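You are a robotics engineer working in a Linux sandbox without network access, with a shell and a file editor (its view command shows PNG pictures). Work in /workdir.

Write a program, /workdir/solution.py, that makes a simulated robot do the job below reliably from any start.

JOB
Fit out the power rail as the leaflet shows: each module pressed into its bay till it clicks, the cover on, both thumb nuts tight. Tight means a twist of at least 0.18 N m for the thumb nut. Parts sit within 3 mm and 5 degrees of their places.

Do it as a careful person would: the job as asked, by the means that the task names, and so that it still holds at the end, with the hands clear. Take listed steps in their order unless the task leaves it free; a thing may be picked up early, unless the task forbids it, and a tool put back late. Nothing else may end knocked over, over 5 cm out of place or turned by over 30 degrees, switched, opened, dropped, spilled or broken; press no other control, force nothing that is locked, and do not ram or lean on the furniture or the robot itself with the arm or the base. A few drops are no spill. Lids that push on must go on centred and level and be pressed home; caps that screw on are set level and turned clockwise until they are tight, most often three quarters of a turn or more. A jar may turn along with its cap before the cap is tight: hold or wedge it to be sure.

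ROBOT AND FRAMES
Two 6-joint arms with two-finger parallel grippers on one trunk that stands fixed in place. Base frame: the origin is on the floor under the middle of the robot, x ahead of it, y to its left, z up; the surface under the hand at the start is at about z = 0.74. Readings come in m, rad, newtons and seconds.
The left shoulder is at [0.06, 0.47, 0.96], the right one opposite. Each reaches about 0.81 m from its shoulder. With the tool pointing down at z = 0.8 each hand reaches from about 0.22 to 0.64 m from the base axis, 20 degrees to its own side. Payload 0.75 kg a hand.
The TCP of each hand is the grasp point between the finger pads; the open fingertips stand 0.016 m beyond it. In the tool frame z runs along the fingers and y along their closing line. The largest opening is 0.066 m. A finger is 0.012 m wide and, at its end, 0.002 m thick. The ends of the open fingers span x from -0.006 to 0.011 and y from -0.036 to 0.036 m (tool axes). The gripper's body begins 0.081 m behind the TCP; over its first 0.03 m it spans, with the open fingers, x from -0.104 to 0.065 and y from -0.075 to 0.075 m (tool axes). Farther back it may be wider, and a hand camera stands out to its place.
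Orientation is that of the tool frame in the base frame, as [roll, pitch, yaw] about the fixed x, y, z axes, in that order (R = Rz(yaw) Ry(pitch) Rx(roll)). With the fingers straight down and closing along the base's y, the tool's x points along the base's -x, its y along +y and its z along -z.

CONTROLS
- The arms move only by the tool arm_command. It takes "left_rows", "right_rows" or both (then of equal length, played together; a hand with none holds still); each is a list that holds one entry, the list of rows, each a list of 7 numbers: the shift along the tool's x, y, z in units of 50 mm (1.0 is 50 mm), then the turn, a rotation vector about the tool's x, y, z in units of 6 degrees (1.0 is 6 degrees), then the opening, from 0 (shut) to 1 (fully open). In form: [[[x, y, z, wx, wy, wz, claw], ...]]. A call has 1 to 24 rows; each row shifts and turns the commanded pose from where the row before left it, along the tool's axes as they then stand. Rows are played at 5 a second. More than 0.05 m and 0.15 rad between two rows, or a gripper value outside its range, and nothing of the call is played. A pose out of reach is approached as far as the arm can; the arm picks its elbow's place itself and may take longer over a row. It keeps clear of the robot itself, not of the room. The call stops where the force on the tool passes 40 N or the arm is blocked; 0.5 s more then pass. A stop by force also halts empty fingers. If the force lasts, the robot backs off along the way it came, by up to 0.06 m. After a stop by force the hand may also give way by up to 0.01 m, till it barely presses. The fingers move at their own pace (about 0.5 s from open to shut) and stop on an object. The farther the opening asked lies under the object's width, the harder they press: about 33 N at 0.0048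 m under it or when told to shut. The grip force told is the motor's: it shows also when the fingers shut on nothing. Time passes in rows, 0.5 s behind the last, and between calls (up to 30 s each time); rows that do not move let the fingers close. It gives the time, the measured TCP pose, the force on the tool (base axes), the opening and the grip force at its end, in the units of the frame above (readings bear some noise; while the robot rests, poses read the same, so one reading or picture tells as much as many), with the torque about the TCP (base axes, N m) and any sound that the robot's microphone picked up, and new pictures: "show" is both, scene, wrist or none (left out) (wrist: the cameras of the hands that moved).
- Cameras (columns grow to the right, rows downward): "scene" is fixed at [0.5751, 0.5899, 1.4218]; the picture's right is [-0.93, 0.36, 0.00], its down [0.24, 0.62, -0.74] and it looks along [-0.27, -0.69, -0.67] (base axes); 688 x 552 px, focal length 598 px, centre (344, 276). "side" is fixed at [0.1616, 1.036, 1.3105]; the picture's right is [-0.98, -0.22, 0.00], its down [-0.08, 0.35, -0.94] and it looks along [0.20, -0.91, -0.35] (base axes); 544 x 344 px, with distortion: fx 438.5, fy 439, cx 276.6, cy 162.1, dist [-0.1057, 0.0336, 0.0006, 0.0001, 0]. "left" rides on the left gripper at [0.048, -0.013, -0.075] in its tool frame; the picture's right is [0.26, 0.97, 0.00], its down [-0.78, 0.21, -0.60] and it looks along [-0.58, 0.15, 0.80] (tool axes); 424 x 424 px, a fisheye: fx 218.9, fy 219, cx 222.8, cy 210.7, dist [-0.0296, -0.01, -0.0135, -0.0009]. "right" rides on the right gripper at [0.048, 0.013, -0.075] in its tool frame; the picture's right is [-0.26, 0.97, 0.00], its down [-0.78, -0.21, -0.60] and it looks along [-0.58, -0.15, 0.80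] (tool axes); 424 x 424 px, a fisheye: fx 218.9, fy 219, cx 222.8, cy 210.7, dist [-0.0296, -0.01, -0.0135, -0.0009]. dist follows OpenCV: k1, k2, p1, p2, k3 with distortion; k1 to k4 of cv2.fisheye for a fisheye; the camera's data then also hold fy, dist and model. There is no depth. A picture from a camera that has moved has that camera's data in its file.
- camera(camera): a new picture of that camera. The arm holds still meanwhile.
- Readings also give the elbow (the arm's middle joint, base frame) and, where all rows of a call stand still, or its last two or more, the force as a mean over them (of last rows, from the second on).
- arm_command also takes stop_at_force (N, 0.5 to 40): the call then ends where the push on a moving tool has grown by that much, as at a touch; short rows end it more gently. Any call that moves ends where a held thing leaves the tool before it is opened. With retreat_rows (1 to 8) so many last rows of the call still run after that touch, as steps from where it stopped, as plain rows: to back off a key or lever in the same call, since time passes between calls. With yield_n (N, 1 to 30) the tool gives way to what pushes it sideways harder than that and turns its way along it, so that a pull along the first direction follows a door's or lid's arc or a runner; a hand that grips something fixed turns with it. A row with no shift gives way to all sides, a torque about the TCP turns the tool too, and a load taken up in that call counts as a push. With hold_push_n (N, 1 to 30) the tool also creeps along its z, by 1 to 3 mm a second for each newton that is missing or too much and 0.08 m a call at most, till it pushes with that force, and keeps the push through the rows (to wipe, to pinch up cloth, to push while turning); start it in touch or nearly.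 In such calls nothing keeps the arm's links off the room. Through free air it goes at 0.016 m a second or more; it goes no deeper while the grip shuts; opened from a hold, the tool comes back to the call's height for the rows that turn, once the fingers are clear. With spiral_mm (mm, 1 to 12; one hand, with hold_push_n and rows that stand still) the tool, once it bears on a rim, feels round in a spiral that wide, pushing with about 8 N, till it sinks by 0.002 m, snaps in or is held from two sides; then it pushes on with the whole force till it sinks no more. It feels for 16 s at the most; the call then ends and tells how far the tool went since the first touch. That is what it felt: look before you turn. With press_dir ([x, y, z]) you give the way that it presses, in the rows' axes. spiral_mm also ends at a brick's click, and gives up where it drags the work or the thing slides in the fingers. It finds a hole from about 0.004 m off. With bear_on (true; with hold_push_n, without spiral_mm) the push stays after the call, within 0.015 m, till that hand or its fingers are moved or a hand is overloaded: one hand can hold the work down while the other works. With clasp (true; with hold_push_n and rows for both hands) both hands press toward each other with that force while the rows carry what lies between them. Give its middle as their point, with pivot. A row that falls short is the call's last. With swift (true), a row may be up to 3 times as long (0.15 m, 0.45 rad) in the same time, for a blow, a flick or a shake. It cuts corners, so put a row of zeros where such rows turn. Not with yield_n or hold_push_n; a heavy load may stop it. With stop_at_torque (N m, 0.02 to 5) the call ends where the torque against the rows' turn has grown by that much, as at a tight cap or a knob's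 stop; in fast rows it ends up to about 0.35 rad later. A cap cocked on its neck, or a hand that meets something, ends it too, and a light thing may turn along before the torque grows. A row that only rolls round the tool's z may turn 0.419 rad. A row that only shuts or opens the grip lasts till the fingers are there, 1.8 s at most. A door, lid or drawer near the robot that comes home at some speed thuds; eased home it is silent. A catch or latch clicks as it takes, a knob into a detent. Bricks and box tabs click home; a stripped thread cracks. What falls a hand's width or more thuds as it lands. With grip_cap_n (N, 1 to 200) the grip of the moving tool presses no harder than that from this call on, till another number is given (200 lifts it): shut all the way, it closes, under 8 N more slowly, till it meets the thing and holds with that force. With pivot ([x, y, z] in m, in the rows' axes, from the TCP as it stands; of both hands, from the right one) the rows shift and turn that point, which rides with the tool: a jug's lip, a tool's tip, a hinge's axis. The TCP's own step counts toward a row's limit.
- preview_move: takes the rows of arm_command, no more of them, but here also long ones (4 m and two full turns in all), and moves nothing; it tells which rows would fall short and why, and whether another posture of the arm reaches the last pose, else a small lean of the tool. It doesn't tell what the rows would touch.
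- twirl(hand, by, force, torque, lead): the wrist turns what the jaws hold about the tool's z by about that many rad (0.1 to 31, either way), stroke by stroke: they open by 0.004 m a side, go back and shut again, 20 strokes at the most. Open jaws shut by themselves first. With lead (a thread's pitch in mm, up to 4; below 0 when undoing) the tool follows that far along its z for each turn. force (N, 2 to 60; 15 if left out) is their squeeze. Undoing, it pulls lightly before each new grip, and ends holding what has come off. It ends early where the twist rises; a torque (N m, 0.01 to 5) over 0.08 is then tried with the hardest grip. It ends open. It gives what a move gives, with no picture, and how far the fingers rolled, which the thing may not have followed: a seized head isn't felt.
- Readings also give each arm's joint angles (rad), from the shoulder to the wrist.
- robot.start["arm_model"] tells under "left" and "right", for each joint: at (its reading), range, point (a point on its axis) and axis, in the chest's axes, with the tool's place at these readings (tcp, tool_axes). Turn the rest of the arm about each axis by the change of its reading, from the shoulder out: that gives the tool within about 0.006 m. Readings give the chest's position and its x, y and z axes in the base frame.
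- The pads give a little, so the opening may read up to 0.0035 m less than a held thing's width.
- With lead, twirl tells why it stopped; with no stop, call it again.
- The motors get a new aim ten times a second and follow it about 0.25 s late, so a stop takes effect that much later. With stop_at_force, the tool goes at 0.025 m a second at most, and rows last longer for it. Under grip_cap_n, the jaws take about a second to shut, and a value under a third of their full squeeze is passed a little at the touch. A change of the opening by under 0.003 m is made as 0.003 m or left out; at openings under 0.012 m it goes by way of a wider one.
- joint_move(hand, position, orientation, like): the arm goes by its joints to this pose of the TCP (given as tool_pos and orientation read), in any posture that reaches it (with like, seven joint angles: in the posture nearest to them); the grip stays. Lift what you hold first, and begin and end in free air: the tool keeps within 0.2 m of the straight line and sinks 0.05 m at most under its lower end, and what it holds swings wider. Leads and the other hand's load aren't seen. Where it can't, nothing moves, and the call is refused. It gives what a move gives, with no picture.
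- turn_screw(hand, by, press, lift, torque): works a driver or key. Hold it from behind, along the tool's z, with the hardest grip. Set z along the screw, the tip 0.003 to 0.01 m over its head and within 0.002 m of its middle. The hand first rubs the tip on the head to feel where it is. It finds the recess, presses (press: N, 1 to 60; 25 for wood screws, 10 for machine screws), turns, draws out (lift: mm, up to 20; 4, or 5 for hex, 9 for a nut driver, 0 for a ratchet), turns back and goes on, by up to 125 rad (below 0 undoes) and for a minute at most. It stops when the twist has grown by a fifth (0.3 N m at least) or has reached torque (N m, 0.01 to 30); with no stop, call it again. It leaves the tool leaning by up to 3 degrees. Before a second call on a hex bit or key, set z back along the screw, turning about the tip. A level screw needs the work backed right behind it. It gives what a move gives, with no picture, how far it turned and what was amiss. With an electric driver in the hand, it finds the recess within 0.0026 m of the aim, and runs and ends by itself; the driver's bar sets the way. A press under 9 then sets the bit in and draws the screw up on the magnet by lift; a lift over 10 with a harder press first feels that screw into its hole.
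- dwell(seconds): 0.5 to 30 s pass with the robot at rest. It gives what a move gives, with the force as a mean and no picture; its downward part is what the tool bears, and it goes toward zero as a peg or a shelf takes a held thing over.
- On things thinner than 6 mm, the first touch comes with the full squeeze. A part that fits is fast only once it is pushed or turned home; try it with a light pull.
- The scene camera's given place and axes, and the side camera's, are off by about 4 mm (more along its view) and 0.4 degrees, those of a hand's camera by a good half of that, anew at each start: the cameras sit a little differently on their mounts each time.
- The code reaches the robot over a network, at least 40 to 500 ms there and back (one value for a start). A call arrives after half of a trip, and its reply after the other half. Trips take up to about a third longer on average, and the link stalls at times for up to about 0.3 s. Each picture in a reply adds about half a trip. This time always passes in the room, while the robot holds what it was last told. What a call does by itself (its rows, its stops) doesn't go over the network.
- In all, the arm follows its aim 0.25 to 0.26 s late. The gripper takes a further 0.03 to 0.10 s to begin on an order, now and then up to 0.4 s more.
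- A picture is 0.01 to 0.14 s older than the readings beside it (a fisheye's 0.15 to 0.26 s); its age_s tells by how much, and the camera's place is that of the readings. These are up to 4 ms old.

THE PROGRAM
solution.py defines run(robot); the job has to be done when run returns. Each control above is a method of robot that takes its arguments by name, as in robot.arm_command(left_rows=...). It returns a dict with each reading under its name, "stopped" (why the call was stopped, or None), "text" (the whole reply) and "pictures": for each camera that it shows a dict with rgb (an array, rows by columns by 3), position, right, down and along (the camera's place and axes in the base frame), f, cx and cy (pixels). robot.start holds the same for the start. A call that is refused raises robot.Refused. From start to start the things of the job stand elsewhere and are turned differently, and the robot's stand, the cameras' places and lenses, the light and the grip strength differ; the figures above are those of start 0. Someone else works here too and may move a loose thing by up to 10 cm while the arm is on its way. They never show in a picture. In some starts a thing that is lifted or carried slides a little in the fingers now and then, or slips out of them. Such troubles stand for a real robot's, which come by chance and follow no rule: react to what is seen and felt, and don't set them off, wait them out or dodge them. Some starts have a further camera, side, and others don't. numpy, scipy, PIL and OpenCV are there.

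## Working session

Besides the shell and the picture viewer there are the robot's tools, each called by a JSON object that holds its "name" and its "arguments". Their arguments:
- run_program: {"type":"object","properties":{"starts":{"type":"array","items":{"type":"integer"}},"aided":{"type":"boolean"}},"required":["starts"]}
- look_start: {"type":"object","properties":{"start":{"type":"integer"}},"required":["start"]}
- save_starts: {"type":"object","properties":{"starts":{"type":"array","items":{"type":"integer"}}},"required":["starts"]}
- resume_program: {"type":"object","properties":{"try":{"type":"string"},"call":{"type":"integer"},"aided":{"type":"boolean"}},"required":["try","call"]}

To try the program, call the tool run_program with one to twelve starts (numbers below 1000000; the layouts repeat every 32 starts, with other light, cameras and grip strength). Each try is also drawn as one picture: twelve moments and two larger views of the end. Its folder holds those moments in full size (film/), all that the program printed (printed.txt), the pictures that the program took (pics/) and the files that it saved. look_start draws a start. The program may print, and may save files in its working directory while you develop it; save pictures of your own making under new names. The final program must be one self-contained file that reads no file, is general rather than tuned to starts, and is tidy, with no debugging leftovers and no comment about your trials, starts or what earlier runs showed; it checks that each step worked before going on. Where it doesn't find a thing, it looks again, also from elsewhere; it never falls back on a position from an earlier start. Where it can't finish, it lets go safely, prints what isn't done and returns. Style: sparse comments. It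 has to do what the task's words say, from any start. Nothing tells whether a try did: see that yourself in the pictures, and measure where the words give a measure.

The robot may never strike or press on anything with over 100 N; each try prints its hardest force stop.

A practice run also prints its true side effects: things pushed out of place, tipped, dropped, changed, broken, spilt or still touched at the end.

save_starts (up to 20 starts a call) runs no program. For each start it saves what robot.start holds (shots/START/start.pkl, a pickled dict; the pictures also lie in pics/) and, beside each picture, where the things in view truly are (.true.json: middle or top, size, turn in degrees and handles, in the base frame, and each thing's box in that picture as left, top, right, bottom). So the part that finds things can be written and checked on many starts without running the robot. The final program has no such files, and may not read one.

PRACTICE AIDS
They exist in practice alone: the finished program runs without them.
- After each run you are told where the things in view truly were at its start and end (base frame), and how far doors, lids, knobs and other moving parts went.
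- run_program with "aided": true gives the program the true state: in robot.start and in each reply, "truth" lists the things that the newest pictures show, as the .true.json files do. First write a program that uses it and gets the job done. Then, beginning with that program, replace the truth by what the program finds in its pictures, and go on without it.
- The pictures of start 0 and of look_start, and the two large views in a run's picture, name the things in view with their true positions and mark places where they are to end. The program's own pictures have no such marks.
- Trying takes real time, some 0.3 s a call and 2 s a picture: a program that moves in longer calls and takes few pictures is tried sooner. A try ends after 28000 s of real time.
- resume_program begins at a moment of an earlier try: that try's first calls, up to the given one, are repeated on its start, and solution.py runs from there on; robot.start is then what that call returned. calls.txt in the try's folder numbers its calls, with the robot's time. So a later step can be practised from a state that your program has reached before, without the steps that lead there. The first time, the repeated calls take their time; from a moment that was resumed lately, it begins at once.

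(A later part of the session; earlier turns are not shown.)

```bash
cd /workdir; cat src/70_bench.py src/75_plan.py src/80_handle.py
```

```text
# ---------------------------------------------------------------- the bench

class Bench:
    """The two arms and what they know of the table."""

    # Views of an arm's half of the board: how far out and back, then distance, heading and lean.
    ROUND = ((0.08, 0.03, 0.2, 0, 35), (0.22, 0.03, 0.25, -70, 20), (0.25, -0.05, 0.25, -20, 0), (0.25, 0.06, 0.25, 35, 25))

    def __init__(self, robot):
        self.arms = [Arm(robot, side) for side in ("left", "right")]
        self.rail = self.leaflet = self.board = None
        self.cover, self.parts = Cover(), []

    def things(self, *without):
        held = [arm.load for arm in self.arms]
        return [thing for thing in (self.rail, self.cover, self.leaflet, *self.parts)
                if thing.T is not None and thing not in without and thing not in held]

    def terrain(self, *without):
        return Terrain(self.board, self.leaflet.T, self.things(*without))

    def move_rail(self, T):
        self.rail.T = level(T)
        for thing in (self.cover, *self.parts):
            if thing.seat is not None:
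                thing.T = self.rail.T @ thing.seat

    def travel(self, arm, goal):
        """Goes to a pose over everything, as low as is safe. An empty hand allows for parts that have been moved."""
        terrain, here, goal = self.terrain(), arm.T, arm.within_reach(goal)
        if not arm.load and apart(here, goal)[0] > 0.06:
            terrain.height = np.maximum(terrain.height, np.float32(BOARD_TOP + MODULE_TOP * MM))
        gap = max(arm.gap, arm.claw * WIDEST)
        for lift in np.arange(0, 0.3, 0.012):
            height = min(here[2, 3], goal[2, 3]) + lift
            up, over = (arm.within_reach(shifted(T, Z * max(height - T[2, 3], 0))) for T in (here, goal))
            path = arm.sweep(up, over)
            check = np.concatenate([[up], path, nudged(path[:-1], offset(path[1:], path[:-1]) / 2)])
            clear = terrain.clears(check, gap, 12 * MM, 12 * MM).all()
            if clear and arm.load:
                corners = apply(check @ arm.grip, np.vstack(arm.load.shape.solids()))
                clear = terrain.headroom(corners, 20 * MM).min() > 14 * MM
            if clear:
                break
        else:
            raise Trouble(f"the {arm.side} hand has no clear way")
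        rise = [*arm.line(here, up, 25 * MM), up] if apart(here, up)[0] > MM else []
        sink = [over, *arm.line(over, goal, 18 * MM)] if apart(over, goal)[0] > MM else []
        if not arm.follow([*rise, *path, *sink]):
            raise Trouble(f"the {arm.side} hand was stopped on its way")

    def park(self, arm):
        rest = pose([0.30, 0.40 * arm.outward, 0.97], tool_axes(0, 0))
        if apart(arm.T, rest)[0] > 0.03:
            self.travel(arm, rest)

    def take_turn(self, arm):
        """Gets the other arm out of the way."""
        self.park(self.other(arm))

    def other(self, arm):
        return self.arms[arm is self.arms[0]]

    def nearest_arm(self, point):
        return min(self.arms, key=lambda arm: norm(point - arm.chain.shoulder))

    def view(self, arm, target, distance, heading, lean, without=()):
        """A picture of the target from about this distance and way, or None where the hand cannot get there."""
        headings, leans, distances = np.meshgrid(np.arange(-180, 180, 10) * DEG, np.arange(-20, 66, 7.5) * DEG,
                                                 distance * np.array([1, 1.25, 1.6]))
        headings, leans, distances = headings.ravel(), leans.ravel(), distances.ravel()
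        axes = tool_axes(headings, leans)
        eyes = target - axes @ unit(Z - 0.12 * X) * distances[:, None]
        tools = pose(eyes - axes @ place(arm.mount), axes)
        terrain = self.terrain()
        cost = (0.3 * arm.strain(tools) + 1 - np.cos(headings - heading) + 2 * (leans - lean) ** 2
                + 0.5 * (distances / distance - 1))
        cost[~terrain.clears(tools, WIDEST, 12 * MM, 15 * MM)] = np.inf
        cost[~self.terrain(*without).open_between(eyes, target, 15 * MM)] = np.inf
        if not np.isfinite(cost.min()):
            return None
        self.take_turn(arm)
        self.travel(arm, tools[cost.argmin()])
        return arm.shoot()

    def round_views(self):
        return [(arm, apply(self.board, [-arm.outward * out, back, 0.05]), distance, arm.outward * heading * DEG, lean * DEG)
                for arm in self.arms[::-1] for out, back, distance, heading, lean in self.ROUND]

    # ------------------------------------------------------------ the first look round

    def first_sight(self, arm):
        """Finds the kit in a picture, with the arm's errors still unknown."""
        for y, lean in ((0.17, 30), (0.2, 42), (0.14, 18)):
            arm.follow(arm.sweep(arm.T, pose([0.36, y * arm.outward, 0.99], tool_axes(0, lean * DEG))))
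            picture = arm.shoot()
            count = 30000
            kits = pose(random.normal(size=(count, 3)) * [0.06, 0.075, 0.003] + [0.56, -0.03, BOARD_TOP],
                        spin(Z, random.normal(size=count) * 0.06 - math.pi / 2))
            if self.rail:
                kits = nudged(self.rail.T, random.normal(size=(count, 6)) * [0.02, 0.02, 0.003, 0, 0, 0.03])
            tools = arm.chain.forward(picture.angles + random.normal(size=(count, 6)) * [0.6, 0.6, 1, 2.5, 2, 2.5] * DEG)
            fit = search([picture], KIT, picture.tool @ inv(tools) @ kits, leeway(3, 1), spreads=(6, 4, 3, 2), finalists=10)
            if fit.score > 0.45 and fit.count > 200:
                return picture, fit
        raise Trouble("the rail is not in sight")

    def calibrate(self, sights):
        """Finds the joints' errors and the kit's place that explain all sights of the kit."""
        arm, picture, fit = sights[0]
        kit = shifted(level(fit.T), Z * (BOARD_TOP - fit.T[2, 3]))
        slack = np.concatenate([[0.1, 0.1, 2 * MM, 0.002, 0.002, 0.3]] + [leeway(1e3 * 2.5 * DEG, 2.5)] * 2)
        weights = []
        for _, picture, fit in sights:
            spread = np.linalg.inv(fit.info + 1e-3 * np.eye(6)) + np.diag(leeway(0.7, 0.2) ** 2)
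            weights.append(np.linalg.cholesky(np.linalg.inv(spread)).T)

        def misfit(x):
            errors = dict(zip(self.arms, x[6:].reshape(2, 6)))
            rows = [x / slack]
            for (arm, picture, fit), weight in zip(sights, weights):
                camera = arm.chain.forward(picture.angles + errors[arm]) @ arm.mount
                rows.append(weight @ offset(picture.T @ inv(camera) @ nudged(kit, x[:6]), fit.T))
            return np.concatenate(rows)

        x = least_squares(misfit, np.zeros(18), x_scale=slack, loss="soft_l1", f_scale=2).x
        for arm, errors in zip(self.arms, x[6:].reshape(2, 6)):
            arm.errors = errors
        kit = nudged(kit, x[:6])
        self.rail, self.board = Thing("rail", RAIL, kit), kit @ pose(BOARD_AT)
        self.cover.T = kit @ pose(COVER_AT)

    def find_leaflet(self, sights):
        """Where it is not seen, it is taken to stand right behind the board."""
        for _, picture, fit in sights:
            picture.T, fit.T = self.rail.T @ inv(fit.T) @ picture.T, self.rail.T
        count = 4000
        guesses = self.board @ pose(random.uniform(-1, 1, (count, 3)) * [0.13, 0.06, 0] + [0, 0.17, -0.002],
                                    spin(Z, random.uniform(-0.25, 0.25, count)))
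        fit = search([sight[1] for sight in sights[:2]], LEAFLET, guesses, leeway((5, 5, 1), (0.5, 0.2, 1)))
        self.leaflet = Thing("leaflet", LEAFLET, fit.T if fit.score > 0.3 else self.board @ pose(0.115 * Y))

    def survey(self):
        sights = []
        for arm in self.arms:
            arm.open(WIDEST)
            arm.find_mount()
        for arm in self.arms:
            sights.append((arm, *self.first_sight(arm)))
            self.calibrate(sights)
        self.find_leaflet(sights)
        for arm, *way in self.round_views():
            picture = self.view(arm, *way, [self.rail])
            fit = picture and self.find_kit(picture, 2.0 / sum(sight[0] is arm for sight in sights))
            note("kit", arm.side, fit and fit.score, fit and fit.count)  # DEV
            if fit and fit.score > 0.5:
                sights.append((arm, picture, fit))
                self.calibrate(sights)
        self.find_leaflet(sights)
        pictures = [picture for _, picture, _ in sights]
        self.parts = [*(Module(colour) for colour in sorted(ORDER)), Nut(), Nut()]
        for part in self.parts:
            self.discover(part, pictures)

    def find_kit(self, picture, doubt):
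        """Fits the kit to a picture from a camera that may be so many degrees off."""
        errors = nudged(picture.tool, random.normal(size=(3000, 6)) * leeway(1.5 * doubt, doubt))
        return search([picture], KIT, errors @ inv(picture.tool) @ self.rail.T, leeway(1.5, 0.6), finalists=4)

    def discover(self, part, pictures, heights=(0.0,), refuted=()):
        """Looks for a part anywhere in the pictures but at the refuted places. Tells whether it was found."""
        others, terrain, found = self.things(part), self.terrain(part), []
        taken = [*refuted, *(other.centre for other in others if other in self.parts)]
        for height in heights:
            for centre in part.peaks(pictures, self.board, BOARD_TOP + part.middle[2] + height, terrain, others)[:4]:
                near = sorted((p for p in pictures if p.shows(centre)), key=lambda p: norm(place(p.T) - centre))[:3]
                if not near:
                    continue
                fit = part.locate(near, centre, others)
                contrast = part.contrast(near, fit.T)
                note(part.name, "candidate", centre * 1e3, len(near), fit.score, fit.count, contrast, show(fit.T, part))  # DEV
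                centre = apply(fit.T, part.middle)
                free = terrain.headroom(centre[None], 0) > -12 * MM and all(norm(centre - at) > 15 * MM for at in taken)
                if fit.score > 0.33 and contrast > 0.08 and free:
                    found.append((fit.score + 0.4 * min(contrast, 0.9), fit.T))
                    if found[-1][0] > 0.75:
                        break
            if found:
                part.T, part.rib = max(found, key=lambda pair: pair[0])[1], 0.0
                for picture in pictures:
                    part.weigh_rib(picture, others)
                return True
        return False


# ---------------------------------------------------------------- choosing grasps

def bother(arm, terrain, tools, gap):
    """What it costs to have the hand at each pose; infinite where it cannot be there."""
    cost = np.full(tools.shape[:-2], np.inf)
    fine = (tools[..., 2, 2] < -0.25) & (np.abs(tools[..., 2, 1]) < 0.45) & (norm(arm.chain.wrist(tools)) < arm.STRETCH)
    cost[fine] = arm.strain(tools[fine]) + 3 * tools[fine][:, 2, 1] ** 2
    for aside, above, penalty in ((0, 0, np.inf), (4 * MM, MM, 0.8), (10 * MM, MM, 0.2)):
        fine = np.isfinite(cost)
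        cost[fine] += np.where(terrain.clears(tools[fine], gap, aside, above), 0, penalty)
    return cost


class Plan:
    """The cheapest way for a part to its goal. It may be put down and taken anew, also by the other hand."""

    REGRASP = 3.0

    def __init__(self, bench, part, goal):
        self.bench, self.part, self.goals = bench, part, part.alike(goal)
        self.terrain = bench.terrain(part)
        self.grasps, self.price = part.grasps()
        self.rests, self.groups, self.risk = self.resting_poses()
        arrive = np.array([self.arrival(arm, self.grasps).min(0) for arm in bench.arms])
        self.holding, self.lying = arrive, np.full(len(self.risk), np.inf)
        if len(self.rests):
            costs = np.array([self.access(arm, self.rests, self.grasps) for arm in bench.arms])
            costs = np.minimum.reduceat(costs, np.unique(self.groups, return_index=True)[1], 1)
            for _ in range(4):
                self.lying = (costs + (self.holding + self.price)[:, None]).min((0, 2)) + self.risk + self.REGRASP
                self.holding = np.minimum(arrive, (costs + self.lying[:, None]).min(1))

    def resting_poses(self):
        """Poses on free, flat spots, in groups that look alike, and how risky each group is."""
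        part, board, terrain = self.part, self.bench.board, self.terrain
        spots = apply(board, [[x * MM, y * MM, 0] for x in range(-260, 261, 40) for y in (-141, -65, -35, 1, 35, 65)])
        spots[:, 2] = terrain.top(spots, -0.55 * part.width)
        ways = [(axes, 0.0) for axes in board[:3, :3] @ spin(Z, part.rest_turns)]
        if part.T[2, 2] < -0.5:
            ways += [(yaw @ face, 1.0) for yaw in board[:3, :3] @ spin(Z, np.arange(0, 360, 30) * DEG) for face in part.sides]
        rests, groups, risks = [], [], []
        for axes, way_risk in ways:
            outline = part.shape.edges[:, 0] @ axes.T
            poses = part.poses(spots * [1, 1, 0], axes)
            poses[:, 2, 3] = spots[:, 2] - outline[:, 2].min()
            tight, near = (terrain.top(place(poses)[:, None] + outline, margin).max(1) > spots[:, 2] + MM
                           for margin in (4 * MM, 14 * MM))
            risk = way_risk + 0.5 * near + 0.3 * (spots[:, 2] < BOARD_TOP - 5 * MM)
            for k in np.flatnonzero(~tight & (spots[:, 2] > BOARD_TOP - 20 * MM)):
                variants = part.alike(poses[k])[::18 if way_risk else 1]
                rests += list(variants)
                groups += [len(risks)] * len(variants)
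                risks.append(risk[k])
        return np.array(rests), np.array(groups), np.array(risks)

    def access(self, arm, poses, tools):
        return bother(arm, self.terrain, poses[:, None] @ tools, self.part.opening)

    def arrival(self, arm, tools):
        return bother(arm, self.terrain, self.goals[:, None] @ tools, self.part.width + 2 * MM)

    def first_grasp(self):
        """The cost from where the part lies, the arm that is to take it there and its tool's pose."""
        poses = self.part.alike(self.part.T)
        costs = np.array([self.access(arm, poses, self.grasps) for arm in self.bench.arms]) + (self.holding + self.price)[:, None]
        hand, variant, grasp = np.unravel_index(costs.argmin(), costs.shape)
        note("plan", self.part.name, self.bench.arms[hand].side, costs.min(), "lean", 180 - tilt(self.grasps[grasp]) / DEG, "closing", self.grasps[grasp][:3, 1], "rests", len(self.rests))  # DEV
        return costs.min(), self.bench.arms[hand], poses[variant] @ self.grasps[grasp]

    def best_rest(self, arm):
        """The cost by way of the best spot to put the held part down, and its pose there."""
        access = self.access(arm, self.rests, inv(arm.grip)[None])[:, 0]
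        costs = access + np.minimum(self.lying, 100 + self.risk)[self.groups]
        if not np.isfinite(costs).any():
            return np.inf, None
        return costs.min(), self.rests[costs.argmin()]

    def arrives(self, arm):
        """Whether the held part should go straight to its goal."""
        cost = self.arrival(arm, inv(arm.grip)[None]).min()
        note("next", cost, self.best_rest(arm)[0])  # DEV
        return cost < self.best_rest(arm)[0]


# ---------------------------------------------------------------- handling parts

class Handler(Bench):
    """Takes parts, carries them and puts them down."""

    def find(self, part):
        if part.T is None or not self.look_closely(part):
            self.seek(part)

    def look_closely(self, part):
        """Finds the part's pose, and the side of its rib, from near by. Tells whether it is about where it was."""
        arm = self.nearest_arm(part.centre)
        toward = part.centre - arm.chain.shoulder
        if isinstance(part, Module):
            toward = part.T[:3, 1] * np.sign(part.T[:3, 1] @ toward)
        picture = self.view(arm, part.centre, 0.135 + 0.4 * part.width, math.atan2(toward[1], toward[0]), 30 * DEG, [part])
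        return picture is None or self.sight(part, picture, isinstance(part, SmallPart))

    def sight(self, part, picture, afresh=False):
        """Takes the part's pose from a picture. Tells whether it is there."""
        others = self.things(part)
        fit = refit(picture, part.shape, part.T, part.doubt, others)
        if isinstance(part, SmallPart) and (afresh or fit.score < 0.55):
            fit = max(fit, part.locate([picture], part.centre, others), key=lambda fit: fit.score + 0.02 * fit.T[2, 2])
        contrast = part.contrast([picture], fit.T)
        note("sight", part.name, fit.score, fit.count, "contrast", contrast, show(fit.T, part), "moved", (apply(fit.T, part.middle) - part.centre) * 1e3)  # DEV
        keep(picture, part, fit, others, "sight")  # DEV
        if fit.score < 0.42 or contrast < 0.03:
            return False
        part.update(part.at_rest(fit.T))
        part.weigh_rib(picture, others)
        note("   rib now", getattr(part, "rib", 0), show(part.T, part))  # DEV
        return True

    def seek(self, part):
        """Looks for a part round the place where it was, then all over the board."""
        note("SEEK", part.name)  # DEV
        views, pictures, refuted = self.round_views(), [], []
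        if part.T is not None:
            target = place(part.T) * [1, 1, 0] + Z * (BOARD_TOP + 0.04)
            arm = self.nearest_arm(target)
            views.sort(key=lambda view: view[0] is not arm)
            views = [(arm, target, 0.24, arm.outward * heading * DEG, 15 * DEG) for heading in (-20, -90, 40)] + views
        part.T = part.seat = None
        for view in views:
            picture = self.view(*view, [self.rail])
            if picture is None:
                continue
            pictures.append(picture)
            if self.discover(part, pictures, np.array([0, RIM, BLOCK + COVER_TOP]) * MM, refuted):
                centre = part.centre
                if self.look_closely(part):
                    return
                refuted.append(centre)
                part.T = None
        raise Trouble(f"the {part.name} is not in sight")

    def pick(self, arm, part, tool):
        """Tells whether the part was taken; if not, it lies otherwise than was thought."""
        self.take_turn(arm)
        arm.open(part.opening)
        planned = part.T
        closing = tool[:3, 1]
        back = unit(Z - closing * closing[2])
        self.travel(arm, shifted(tool, back * (0.45 * part.width + 22 * MM)))
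        if not self.sight(part, arm.shoot()):
            self.seek(part)
            return False
        distance, angle = apart(part.T, planned)
        tool = part.T @ inv(planned) @ tool
        if distance > 8 * MM or angle > 10 * DEG or norm(arm.chain.wrist(tool)) > arm.STRETCH:
            return False
        arm.go(shifted(tool, back * (0.45 * part.width + 10 * MM)))
        if not arm.go(tool, 8 * MM):
            raise Trouble(f"the {arm.side} hand met something at the {part.name}")
        arm.settle(tool, MM, 2)
        note("at grasp", offset(arm.T, tool) * U, arm.force)  # DEV
        arm.open(0)
        note("gap", arm.gap * 1e3, offset(arm.T, tool) * U, arm.force)  # DEV
        if abs(arm.gap - part.width + 1.5 * MM) > 2 * MM:
            arm.open(part.opening)
            arm.go(shifted(tool, back * 40 * MM))
            return False
        arm.load, arm.grip = part, part.squared(inv(arm.T) @ part.T)
        arm.go(shifted(arm.T, Z * 30 * MM))
        self.check_grip(arm, arm.shoot())
        return True

    def check_grip(self, arm, picture):
        """Finds how the part sits in the fingers."""
        part, view, grip = arm.load, picture.taken_from(arm.mount), arm.load.squared(arm.grip)
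        others = [Thing("", thing.shape, inv(picture.tool) @ thing.T) for thing in self.things()]
        fit = refit(view, part.shape, grip, part.play, others)
        slid = refit(view, part.shape, grip, part.slide, others)
        note("grip", fit.score, slid.score, fit.count, offset(fit.T, arm.grip) * U, offset(slid.T, fit.T) * U, "gap", arm.gap * 1e3)  # DEV
        fit = slid if slid.score > fit.score + 0.06 else fit
        keep(picture, part, Fit(picture.tool @ fit.T, fit.score), self.things(), "grip")  # DEV
        if fit.score < 0.4:
            raise Trouble(f"the {part.name} is not in the hand")
        part.T = picture.tool @ fit.T
        part.weigh_rib(picture, ())
        arm.grip = inv(picture.tool) @ part.T

    def let_go(self, arm, gap):
        part = arm.load
        part.T, arm.load = arm.T @ arm.grip, None
        arm.follow(arm.T, free=False, rest=0)
        arm.open(gap)
        arm.go(shifted(arm.T, Z * 35 * MM))

    def put_down(self, arm, T):
        part = arm.load
        if T is None:
            raise Trouble(f"there is no spot for the {part.name}")
        tool = T @ inv(arm.grip)
        self.travel(arm, shifted(tool, Z * 10 * MM))
        arm.go(shifted(tool, -Z * 1.5 * MM), 4 * MM, free=False)
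        note("put down", show(T, part), offset(arm.T, tool) * U, arm.force)  # DEV
        self.let_go(arm, part.opening)
        part.T = T

    def take(self, part, goal):
        """Takes the part as the best plan for its goal has it. Returns the arm and the plan."""
        for _ in range(4):
            plan = Plan(self, part, goal)
            cost, arm, tool = plan.first_grasp()
            if not np.isfinite(cost):
                raise Trouble(f"no hand can take the {part.name}")
            if self.pick(arm, part, tool):
                return arm, plan
        raise Trouble(f"the {part.name} cannot be taken")

    def fetch(self, part, goal):
        """Takes the part till it is held in a way that suits its goal. Returns the arm."""
        for _ in range(6):
            arm, plan = self.take(part, goal)
            if plan.arrives(arm):
                return arm
            self.put_down(arm, plan.best_rest(arm)[1])
        raise Trouble(f"the {part.name} cannot be taken in the right way")

    def put_aside(self, arm):
        """Puts the held part on a free spot, the cover back on its bars."""
        part, held = arm.load, arm.T @ arm.grip
        if part is self.cover:
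            rests = self.board @ pose(COVER_AT - BOARD_AT, QUARTERS[::2])
            self.put_down(arm, rests[apart(rests, held)[1].argmin()])
        else:
            part.T = held
            self.put_down(arm, Plan(self, part, self.rail.T @ pose(Z * STUD_TOP * MM)).best_rest(arm)[1])
```

```bash
cd /workdir; cat src/85_job.py src/87_cover.py
```

```text
# ---------------------------------------------------------------- the job

class Fitter(Handler):
    def find_rail(self, picture, arm=None):
        """The rail's pose as this picture shows it."""
        others = self.things(self.rail)
        if arm and arm.load:
            others.append(Thing("", arm.load.shape, picture.tool @ arm.grip))
        fit = refit(picture, self.rail.shape, self.rail.T, leeway(2.5, (0.3, 0.3, 0.8)), others)
        note("rail", fit.score, fit.count, offset(fit.T, self.rail.T) * U)  # DEV
        keep(picture, self.rail if self.rail.shape is RAIL else Thing("closed", CLOSED, None), fit, others, "rail")  # DEV
        if fit.score < 0.45:
            raise Trouble("the rail is not where it was")
        self.move_rail(fit.T)
        return fit.T

    def look_at_rail(self):
        """Finds the rail from a distance, also where it has been moved."""
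        target = place(self.rail.T) + Z * RIM * MM
        nearest = self.nearest_arm(target)
        for arm in (nearest, self.other(nearest)):
            picture = self.view(arm, target, 0.22, 0, 30 * DEG, self.things())
            if picture is None:
                continue
            others = self.things(self.rail)
            fit = refit(picture, self.rail.shape, self.rail.T, leeway(4, (0.5, 0.5, 1.5)), others)
            if fit.score < 0.5:
                guesses = nudged(self.rail.T, random.normal(size=(30000, 6)) * leeway((45, 45, 2), (0.3, 0.3, 10)))
                far = search([picture], self.rail.shape, guesses, leeway(3, 1), spreads=(6, 4, 3, 2))
                fit = far if far.score > fit.score + 0.05 else fit
            note("rail from afar", fit.score, fit.count, offset(fit.T, self.rail.T) * U)  # DEV
            keep(picture, self.rail if self.rail.shape is RAIL else Thing("closed", CLOSED, None), fit, others, "rail")  # DEV
            if fit.score > 0.4:
                self.move_rail(fit.T)
                return
        raise Trouble("the rail is not in sight")

    def measure(self, arm):
        """The rail's pose and the held part's place in the hand, from one picture."""
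        picture = arm.shoot()
        self.check_grip(arm, picture)
        return self.find_rail(picture, arm)

    def part_for(self, name, home):
        """The nearest part of that name that is not fitted elsewhere."""
        free = [part for part in self.parts if part.name == name and (part.seat is None or apart(part.seat, home)[0] < 0.04)]
        return min(free, key=lambda part: np.inf if part.T is None else apart(part.T, self.rail.T @ home)[0])

    def sits(self, part, home):
        """Finds the part and tells whether it already sits over its home."""
        self.find(part)
        found = inv(self.rail.T) @ part.T
        miss = place(found) - place(home)
        guided = norm(miss[:2]) < 5 * MM and miss[2] < part.travel and tilt(found) < 10 * DEG
        part.seat = shifted(home, Z * max(miss[2], 0)) if guided else None
        return guided

    def fingertips_on(self, point, gap, headings):
        """The arm, its pose and its fingertip's corner that suit best to press on a point."""
        headings, leans = (v.ravel() for v in np.meshgrid(headings, np.arange(-45, 70, 5) * DEG))
        axes = self.rail.T[:3, :3] @ tool_axes(headings, leans)
        corners = TIP + np.outer(np.sign(leans), X * 5.25 * MM)
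        tools = pose(point - (axes @ corners[..., None])[..., 0], axes)
        terrain = self.terrain()
        costs = np.array([bother(arm, terrain, shifted(tools, Z * 4 * MM), gap) + leans ** 2 + 0.2 * (leans < 0)
                          + 10 * np.maximum(arm.angles(tools)[:, 1] - 1.0, 0) + 0.3 * (norm(place(arm.T) - point) > 0.15)
                          for arm in self.arms])
        if not np.isfinite(costs.min()):
            raise Trouble("no hand can press there")
        hand, best = np.unravel_index(costs.argmin(), costs.shape)
        note("fingertips", self.arms[hand].side, costs.min(), headings[best] / DEG, leans[best] / DEG)  # DEV
        return self.arms[hand], tools[best], corners[best]

    # ------------------------------------------------------------ the modules

    def slot_in(self, arm, mouth):
        """Dips the module's near front corner into the bay and slides it into the bay's corner, where the rest follows."""
        lead, centre = np.array([-arm.outward, -1.0, 0.0]), place(arm.grip)
        # About the closing line the module gives way in the fingers, which adds to the slant.
        axis = np.cross(Z, lead) * (4.0 - np.abs(arm.grip[1, :3]))

        def tool(forward, height, slant, twist=0.0):
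            slanted = turned(np.eye(4), (axis * slant + Z * twist) * DEG, lead * 22.5 * MM)
            return mouth @ shifted(slanted, (lead * forward + Z * height) * MM) @ inv(arm.grip)

        def depth():
            return -(inv(mouth) @ arm.T @ arm.grip)[2, 3]

        arm.go(tool(-2.2, 3, 1), 5 * MM)
        arm.settle(tool(-2.2, 3, 1), MM, 2)
        note("   start", offset(arm.T, tool(-2.2, 3, 1)) * U)  # DEV
        for marks in ([(-2.2, -3, 1), (1.6, -4.5, 1), (1.0, -7, 0.8)], [(1.5, -7, 0.8, 1.5), (1.5, -7, 0.8, -1.5), (1.0, -7, 0.8)]):
            marks = [arm.T] + [tool(*mark) for mark in marks]
            path = np.concatenate([arm.line(a, b, 1.5 * MM) for a, b in zip(marks, marks[1:])])
            arm.bear(path, np.outer(np.minimum(np.arange(len(path)) / 3, 2.5), -Z), centre)
            note("   step", offset(inv(mouth) @ arm.T @ arm.grip, np.eye(4)) * U, arm.force)  # DEV
            if depth() > 2.5 * MM:
                break
        arm.bear(arm.line(arm.T, tool(0, -min(9, depth() / MM + 5), 0), 1.5 * MM), -3 * Z, centre)
        note("   level", offset(inv(mouth) @ arm.T @ arm.grip, np.eye(4)) * U, arm.force)  # DEV
        if 2.5 * MM < depth() < 7 * MM:
            arm.bear(arm.line(arm.T, tool(0, -9, 0), 1.5 * MM), -6 * Z, centre)
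        note("   end", offset(inv(mouth) @ arm.T @ arm.grip, np.eye(4)) * U, arm.force)  # DEV
        if depth() < 4 * MM:
            return False
        self.check_grip(arm, arm.shoot())
        corners = apply(inv(mouth) @ arm.T @ arm.grip, arm.load.shape.solids()[0][::2])
        note("   corners", corners[:, 2] * 1e3)  # DEV
        return corners[:, 2].max() < -3 * MM

    def insert(self, part, bay):
        """Leaves the module standing in its bay."""
        mouth = pose(np.array([bay, 0, RIM]) * MM)
        arm = self.fetch(part, self.rail.T @ mouth)
        self.travel(arm, self.rail.T @ shifted(mouth, Z * 10 * MM) @ inv(arm.grip))
        for _ in range(4):
            rail = self.measure(arm)
            distance, angle = apart(rail @ mouth, arm.T @ arm.grip)
            if distance > 25 * MM or angle > 20 * DEG:
                raise Trouble(f"the {part.name} is not held as it was")
            if self.slot_in(arm, rail @ mouth):
                self.let_go(arm, part.width + 4 * MM)
                part.seat = shifted(mouth, -Z * 10 * MM)
                part.T = self.rail.T @ part.seat
                return
            arm.go(shifted(arm.T, Z * (rail[2, 3] + (RIM + 8) * MM - (arm.T @ arm.grip)[2, 3])), 3 * MM, free=False)
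            arm.go(rail @ shifted(mouth, Z * 8 * MM) @ inv(arm.grip), 3 * MM)
        part.rib -= 2
        raise Trouble(f"the {part.name} does not go into its bay")

    def height_in_bay(self, arm, part):
        """How far the module stands above its bay's floor."""
        picture = arm.shoot()
        rail = self.find_rail(picture)
        home = pose(place(part.seat) * [1, 0, 0] + Z * FLOOR * MM)
        fit = refit(picture, part.shape, rail @ shifted(home, Z * 6 * MM), leeway((0.8, 0.8, 8), (1.2, 1.2, 0.6)), self.things(part))
        miss = offset(inv(rail) @ fit.T, home)
        note("in bay", fit.score, fit.count, miss * U)  # DEV
        keep(picture, part, fit, self.things(part), "bay")  # DEV
        if fit.score < 0.4:
            raise Trouble(f"the {part.name} is not in its bay")
        part.seat = shifted(home, Z * max(miss[2], 0))
        part.T = self.rail.T @ part.seat
        return miss[2]

    def press_home(self, part):
        gap = 28 * MM if part.colour == "red" else 0.0
        headings = np.arange(70, 111, 10) if part.colour == "red" else np.arange(0, 180, 10)
        top = Z * MODULE_TOP * MM
        arm, tool, corner = self.fingertips_on(apply(part.T, top), gap, headings * DEG)
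        on_top = inv(part.T) @ tool
        self.take_turn(arm)
        self.travel(arm, shifted(tool, Z * 12 * MM))
        height = self.height_in_bay(arm, part)
        arm.open(gap)
        above, latch = (shifted(part.T @ on_top, Z * z) for z in (4 * MM, min(LATCH * MM - height, 0)))
        arm.go(above, 5 * MM)
        arm.settle(above, MM, 2)
        arm.bear(arm.line(above, latch, 2 * MM), -3 * Z, corner)
        outward = unit((place(latch) - arm.chain.shoulder) * [1, 1, 0])
        force = 8.0
        for sway in (0, 0, 0, 0, 0, 0, 5, -5, 0):
            force += min(7, 34 - arm.force[2])
            finished = arm.bear(shifted(latch, Z * (arm.T[2, 3] - latch[2, 3])), sway * outward - force * Z, corner, rest=2)
            note("push", force, sway, offset(arm.T, latch) * U, arm.force, arm.force @ outward)  # DEV
            if "snap" in arm.heard or not finished or arm.T[2, 3] < latch[2, 3] - 7.5 * MM:
                break
        arm.go(shifted(arm.T, Z * 18 * MM), 6 * MM, free=False)
        arm.open(28 * MM)
        return self.height_in_bay(arm, part) < 3 * MM

    def fit_module(self, colour, bay):
        home = pose(np.array([bay, 0, FLOOR]) * MM)
        part = self.part_for(colour + " module", home)
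        if not self.sits(part, home):
            self.insert(part, bay)
        if not any(self.press_home(part) for _ in range(2)):
            raise Trouble(f"the {part.name} does not click home")

    # ------------------------------------------------------------ the cover

    def take_cover(self):
        cover = self.cover
        tools, price = cover.grasps()
        for _ in range(4):
            terrain, choices = self.terrain(), []
            for arm, end, turn in itertools.product(self.arms, (np.eye(4), HALF_TURN), (np.eye(4), HALF_TURN)):
                goal = self.rail.T @ shifted(turn, Z * STUD_TOP * MM)
                cost = (bother(arm, terrain, shifted(cover.T @ end @ tools, Z * 3 * MM), cover.opening) + price
                        + bother(arm, terrain, goal @ tools, cover.width + 4 * MM) + 3 * apart(cover.T @ end, goal)[1])
                choices.append((cost.min(), arm, cover.T @ end, tools[cost.argmin()], turn))
            cost, arm, cover.T, tool, turn = min(choices, key=lambda choice: choice[0])
            note("cover plan", arm.side, cost, 180 - tilt(tool) / DEG)  # DEV
            if not np.isfinite(cost):
                raise Trouble("no hand can take the cover")
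            if self.pick(arm, cover, cover.T @ tool):
                return arm, turn
        raise Trouble("the cover cannot be taken")

    def thread_cover(self, arm, turn):
        """Lowers the held end over its stud, then swings the far end to and fro till it sinks over the other."""
        holes = np.outer(STUDS, X * MM)
        rail, near = self.measure(arm) @ turn, apply(arm.grip, holes[0])

        def tool(height, far, yaw=0.0, aside=0.0):
            slope = (height - far) / (STUDS[1] - STUDS[0])
            cover = shifted(turned(np.eye(4), Y * slope + Z * yaw * DEG, holes[0]), (Z * height + aside) * MM)
            return rail @ cover @ inv(arm.grip)

        def heights():
            return apply(inv(rail) @ arm.T @ arm.grip, holes)[:, 2] / MM

        def bear(marks, force):
            marks = [arm.T] + marks
            arm.bear(np.concatenate([arm.line(a, b, 1.5 * MM) for a, b in zip(marks, marks[1:])]), -force * Z, near)
            note("   cover", (apply(inv(rail) @ arm.T @ arm.grip, holes) - holes) * 1e3, arm.force)  # DEV

        arm.go(tool(STUD_TOP + 3, STUD_TOP + 10), 6 * MM)
        arm.settle(tool(STUD_TOP + 3, STUD_TOP + 10), 0.6 * MM, 2)
        note("   start", (apply(inv(rail) @ arm.T @ arm.grip, holes) - holes) * 1e3, arm.force)  # DEV
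        bear([tool(STUD_TOP - 4, STUD_TOP + 5)], 0.5)
        for radius in (1.2, 2.2):
            if heights()[0] > STUD_TOP - 2.5:
                bear([tool(STUD_TOP - 3, STUD_TOP + 6, 0, radius * way) for way in spin(Z, np.arange(9) * math.pi / 4)[..., 0]], 1.5)
        if heights()[0] > STUD_TOP - 2.5:
            return False
        low = STUD_TOP - 6
        for sweep in (0.8, 1.6):
            bear([tool(low, STUD_TOP + 2 - k, sweep * math.sin(k * math.pi / 4) * min(1, 2.5 - k / 4)) for k in range(9)], 1.0)
            self.check_grip(arm, arm.shoot())
            note("   heights", heights())  # DEV
            if heights()[1] < STUD_TOP - 3:
                return True
        return False

    def put_cover_on(self):
        arm, turn = self.take_cover()
        for _ in range(4):
            self.travel(arm, self.rail.T @ shifted(turn, Z * (STUD_TOP + 35) * MM) @ inv(arm.grip))
            if self.thread_cover(arm, turn):
                self.let_go(arm, self.cover.width + 5 * MM)
                self.cover.seat = pose(Z * BLOCK * MM)
                self.move_rail(self.rail.T)
                return
            arm.go(shifted(arm.T, Z * 20 * MM), 4 * MM, free=False)
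        raise Trouble("the cover does not go over the studs")

    def cover_ends(self):
        """How far the cover's holes are from their places on the rail."""
        home, holes = self.rail.T @ pose(Z * BLOCK * MM), np.outer(STUDS, X * MM)
        picture = self.view(self.nearest_arm(place(home)), place(home), 0.18, 0, 40 * DEG, self.things())
        if picture is None:
            raise Trouble("the cover cannot be seen")
        others = self.things(self.cover)
        fit = refit(picture, COVER, shifted(home, Z * 3 * MM), leeway((2, 2, 5), (2, 1, 0.6)), others)
        keep(picture, self.cover, fit, others, "seat")  # DEV
        ends = apply(inv(home) @ fit.T, holes) - holes
        note("cover seat", fit.score, fit.count, ends * 1e3)  # DEV
        if fit.score < 0.4:
            raise Trouble("the cover is not on the rail")
        self.cover.T = fit.T
        return ends

    def fit_cover(self):
        cover = self.cover
        if not self.sits(cover, pose(Z * BLOCK * MM)):
            self.put_cover_on()
        for _ in range(3):
            heights = self.cover_ends()[:, 2]
            if heights.max() < 3.5 * MM:
                self.rail.shape, self.parts = CLOSED, [part for part in self.parts if isinstance(part, Nut)]
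                cover.T = cover.seat = None
                return
            point = apply(cover.T, np.array([0.86 * STUDS[heights.argmax()], 0, COVER_TOP]) * MM)
            arm, tool, corner = self.fingertips_on(point, 0.0, np.arange(70, 111, 10) * DEG)
            self.take_turn(arm)
            arm.open(0)
            self.travel(arm, shifted(tool, Z * 10 * MM))
            arm.bear(arm.line(arm.T, shifted(tool, -Z * 5 * MM), 3 * MM), -5 * Z, corner)
            arm.go(shifted(tool, Z * 25 * MM), 6 * MM, free=False)
            arm.open(cover.opening)
        raise Trouble("the cover does not go right down")
```

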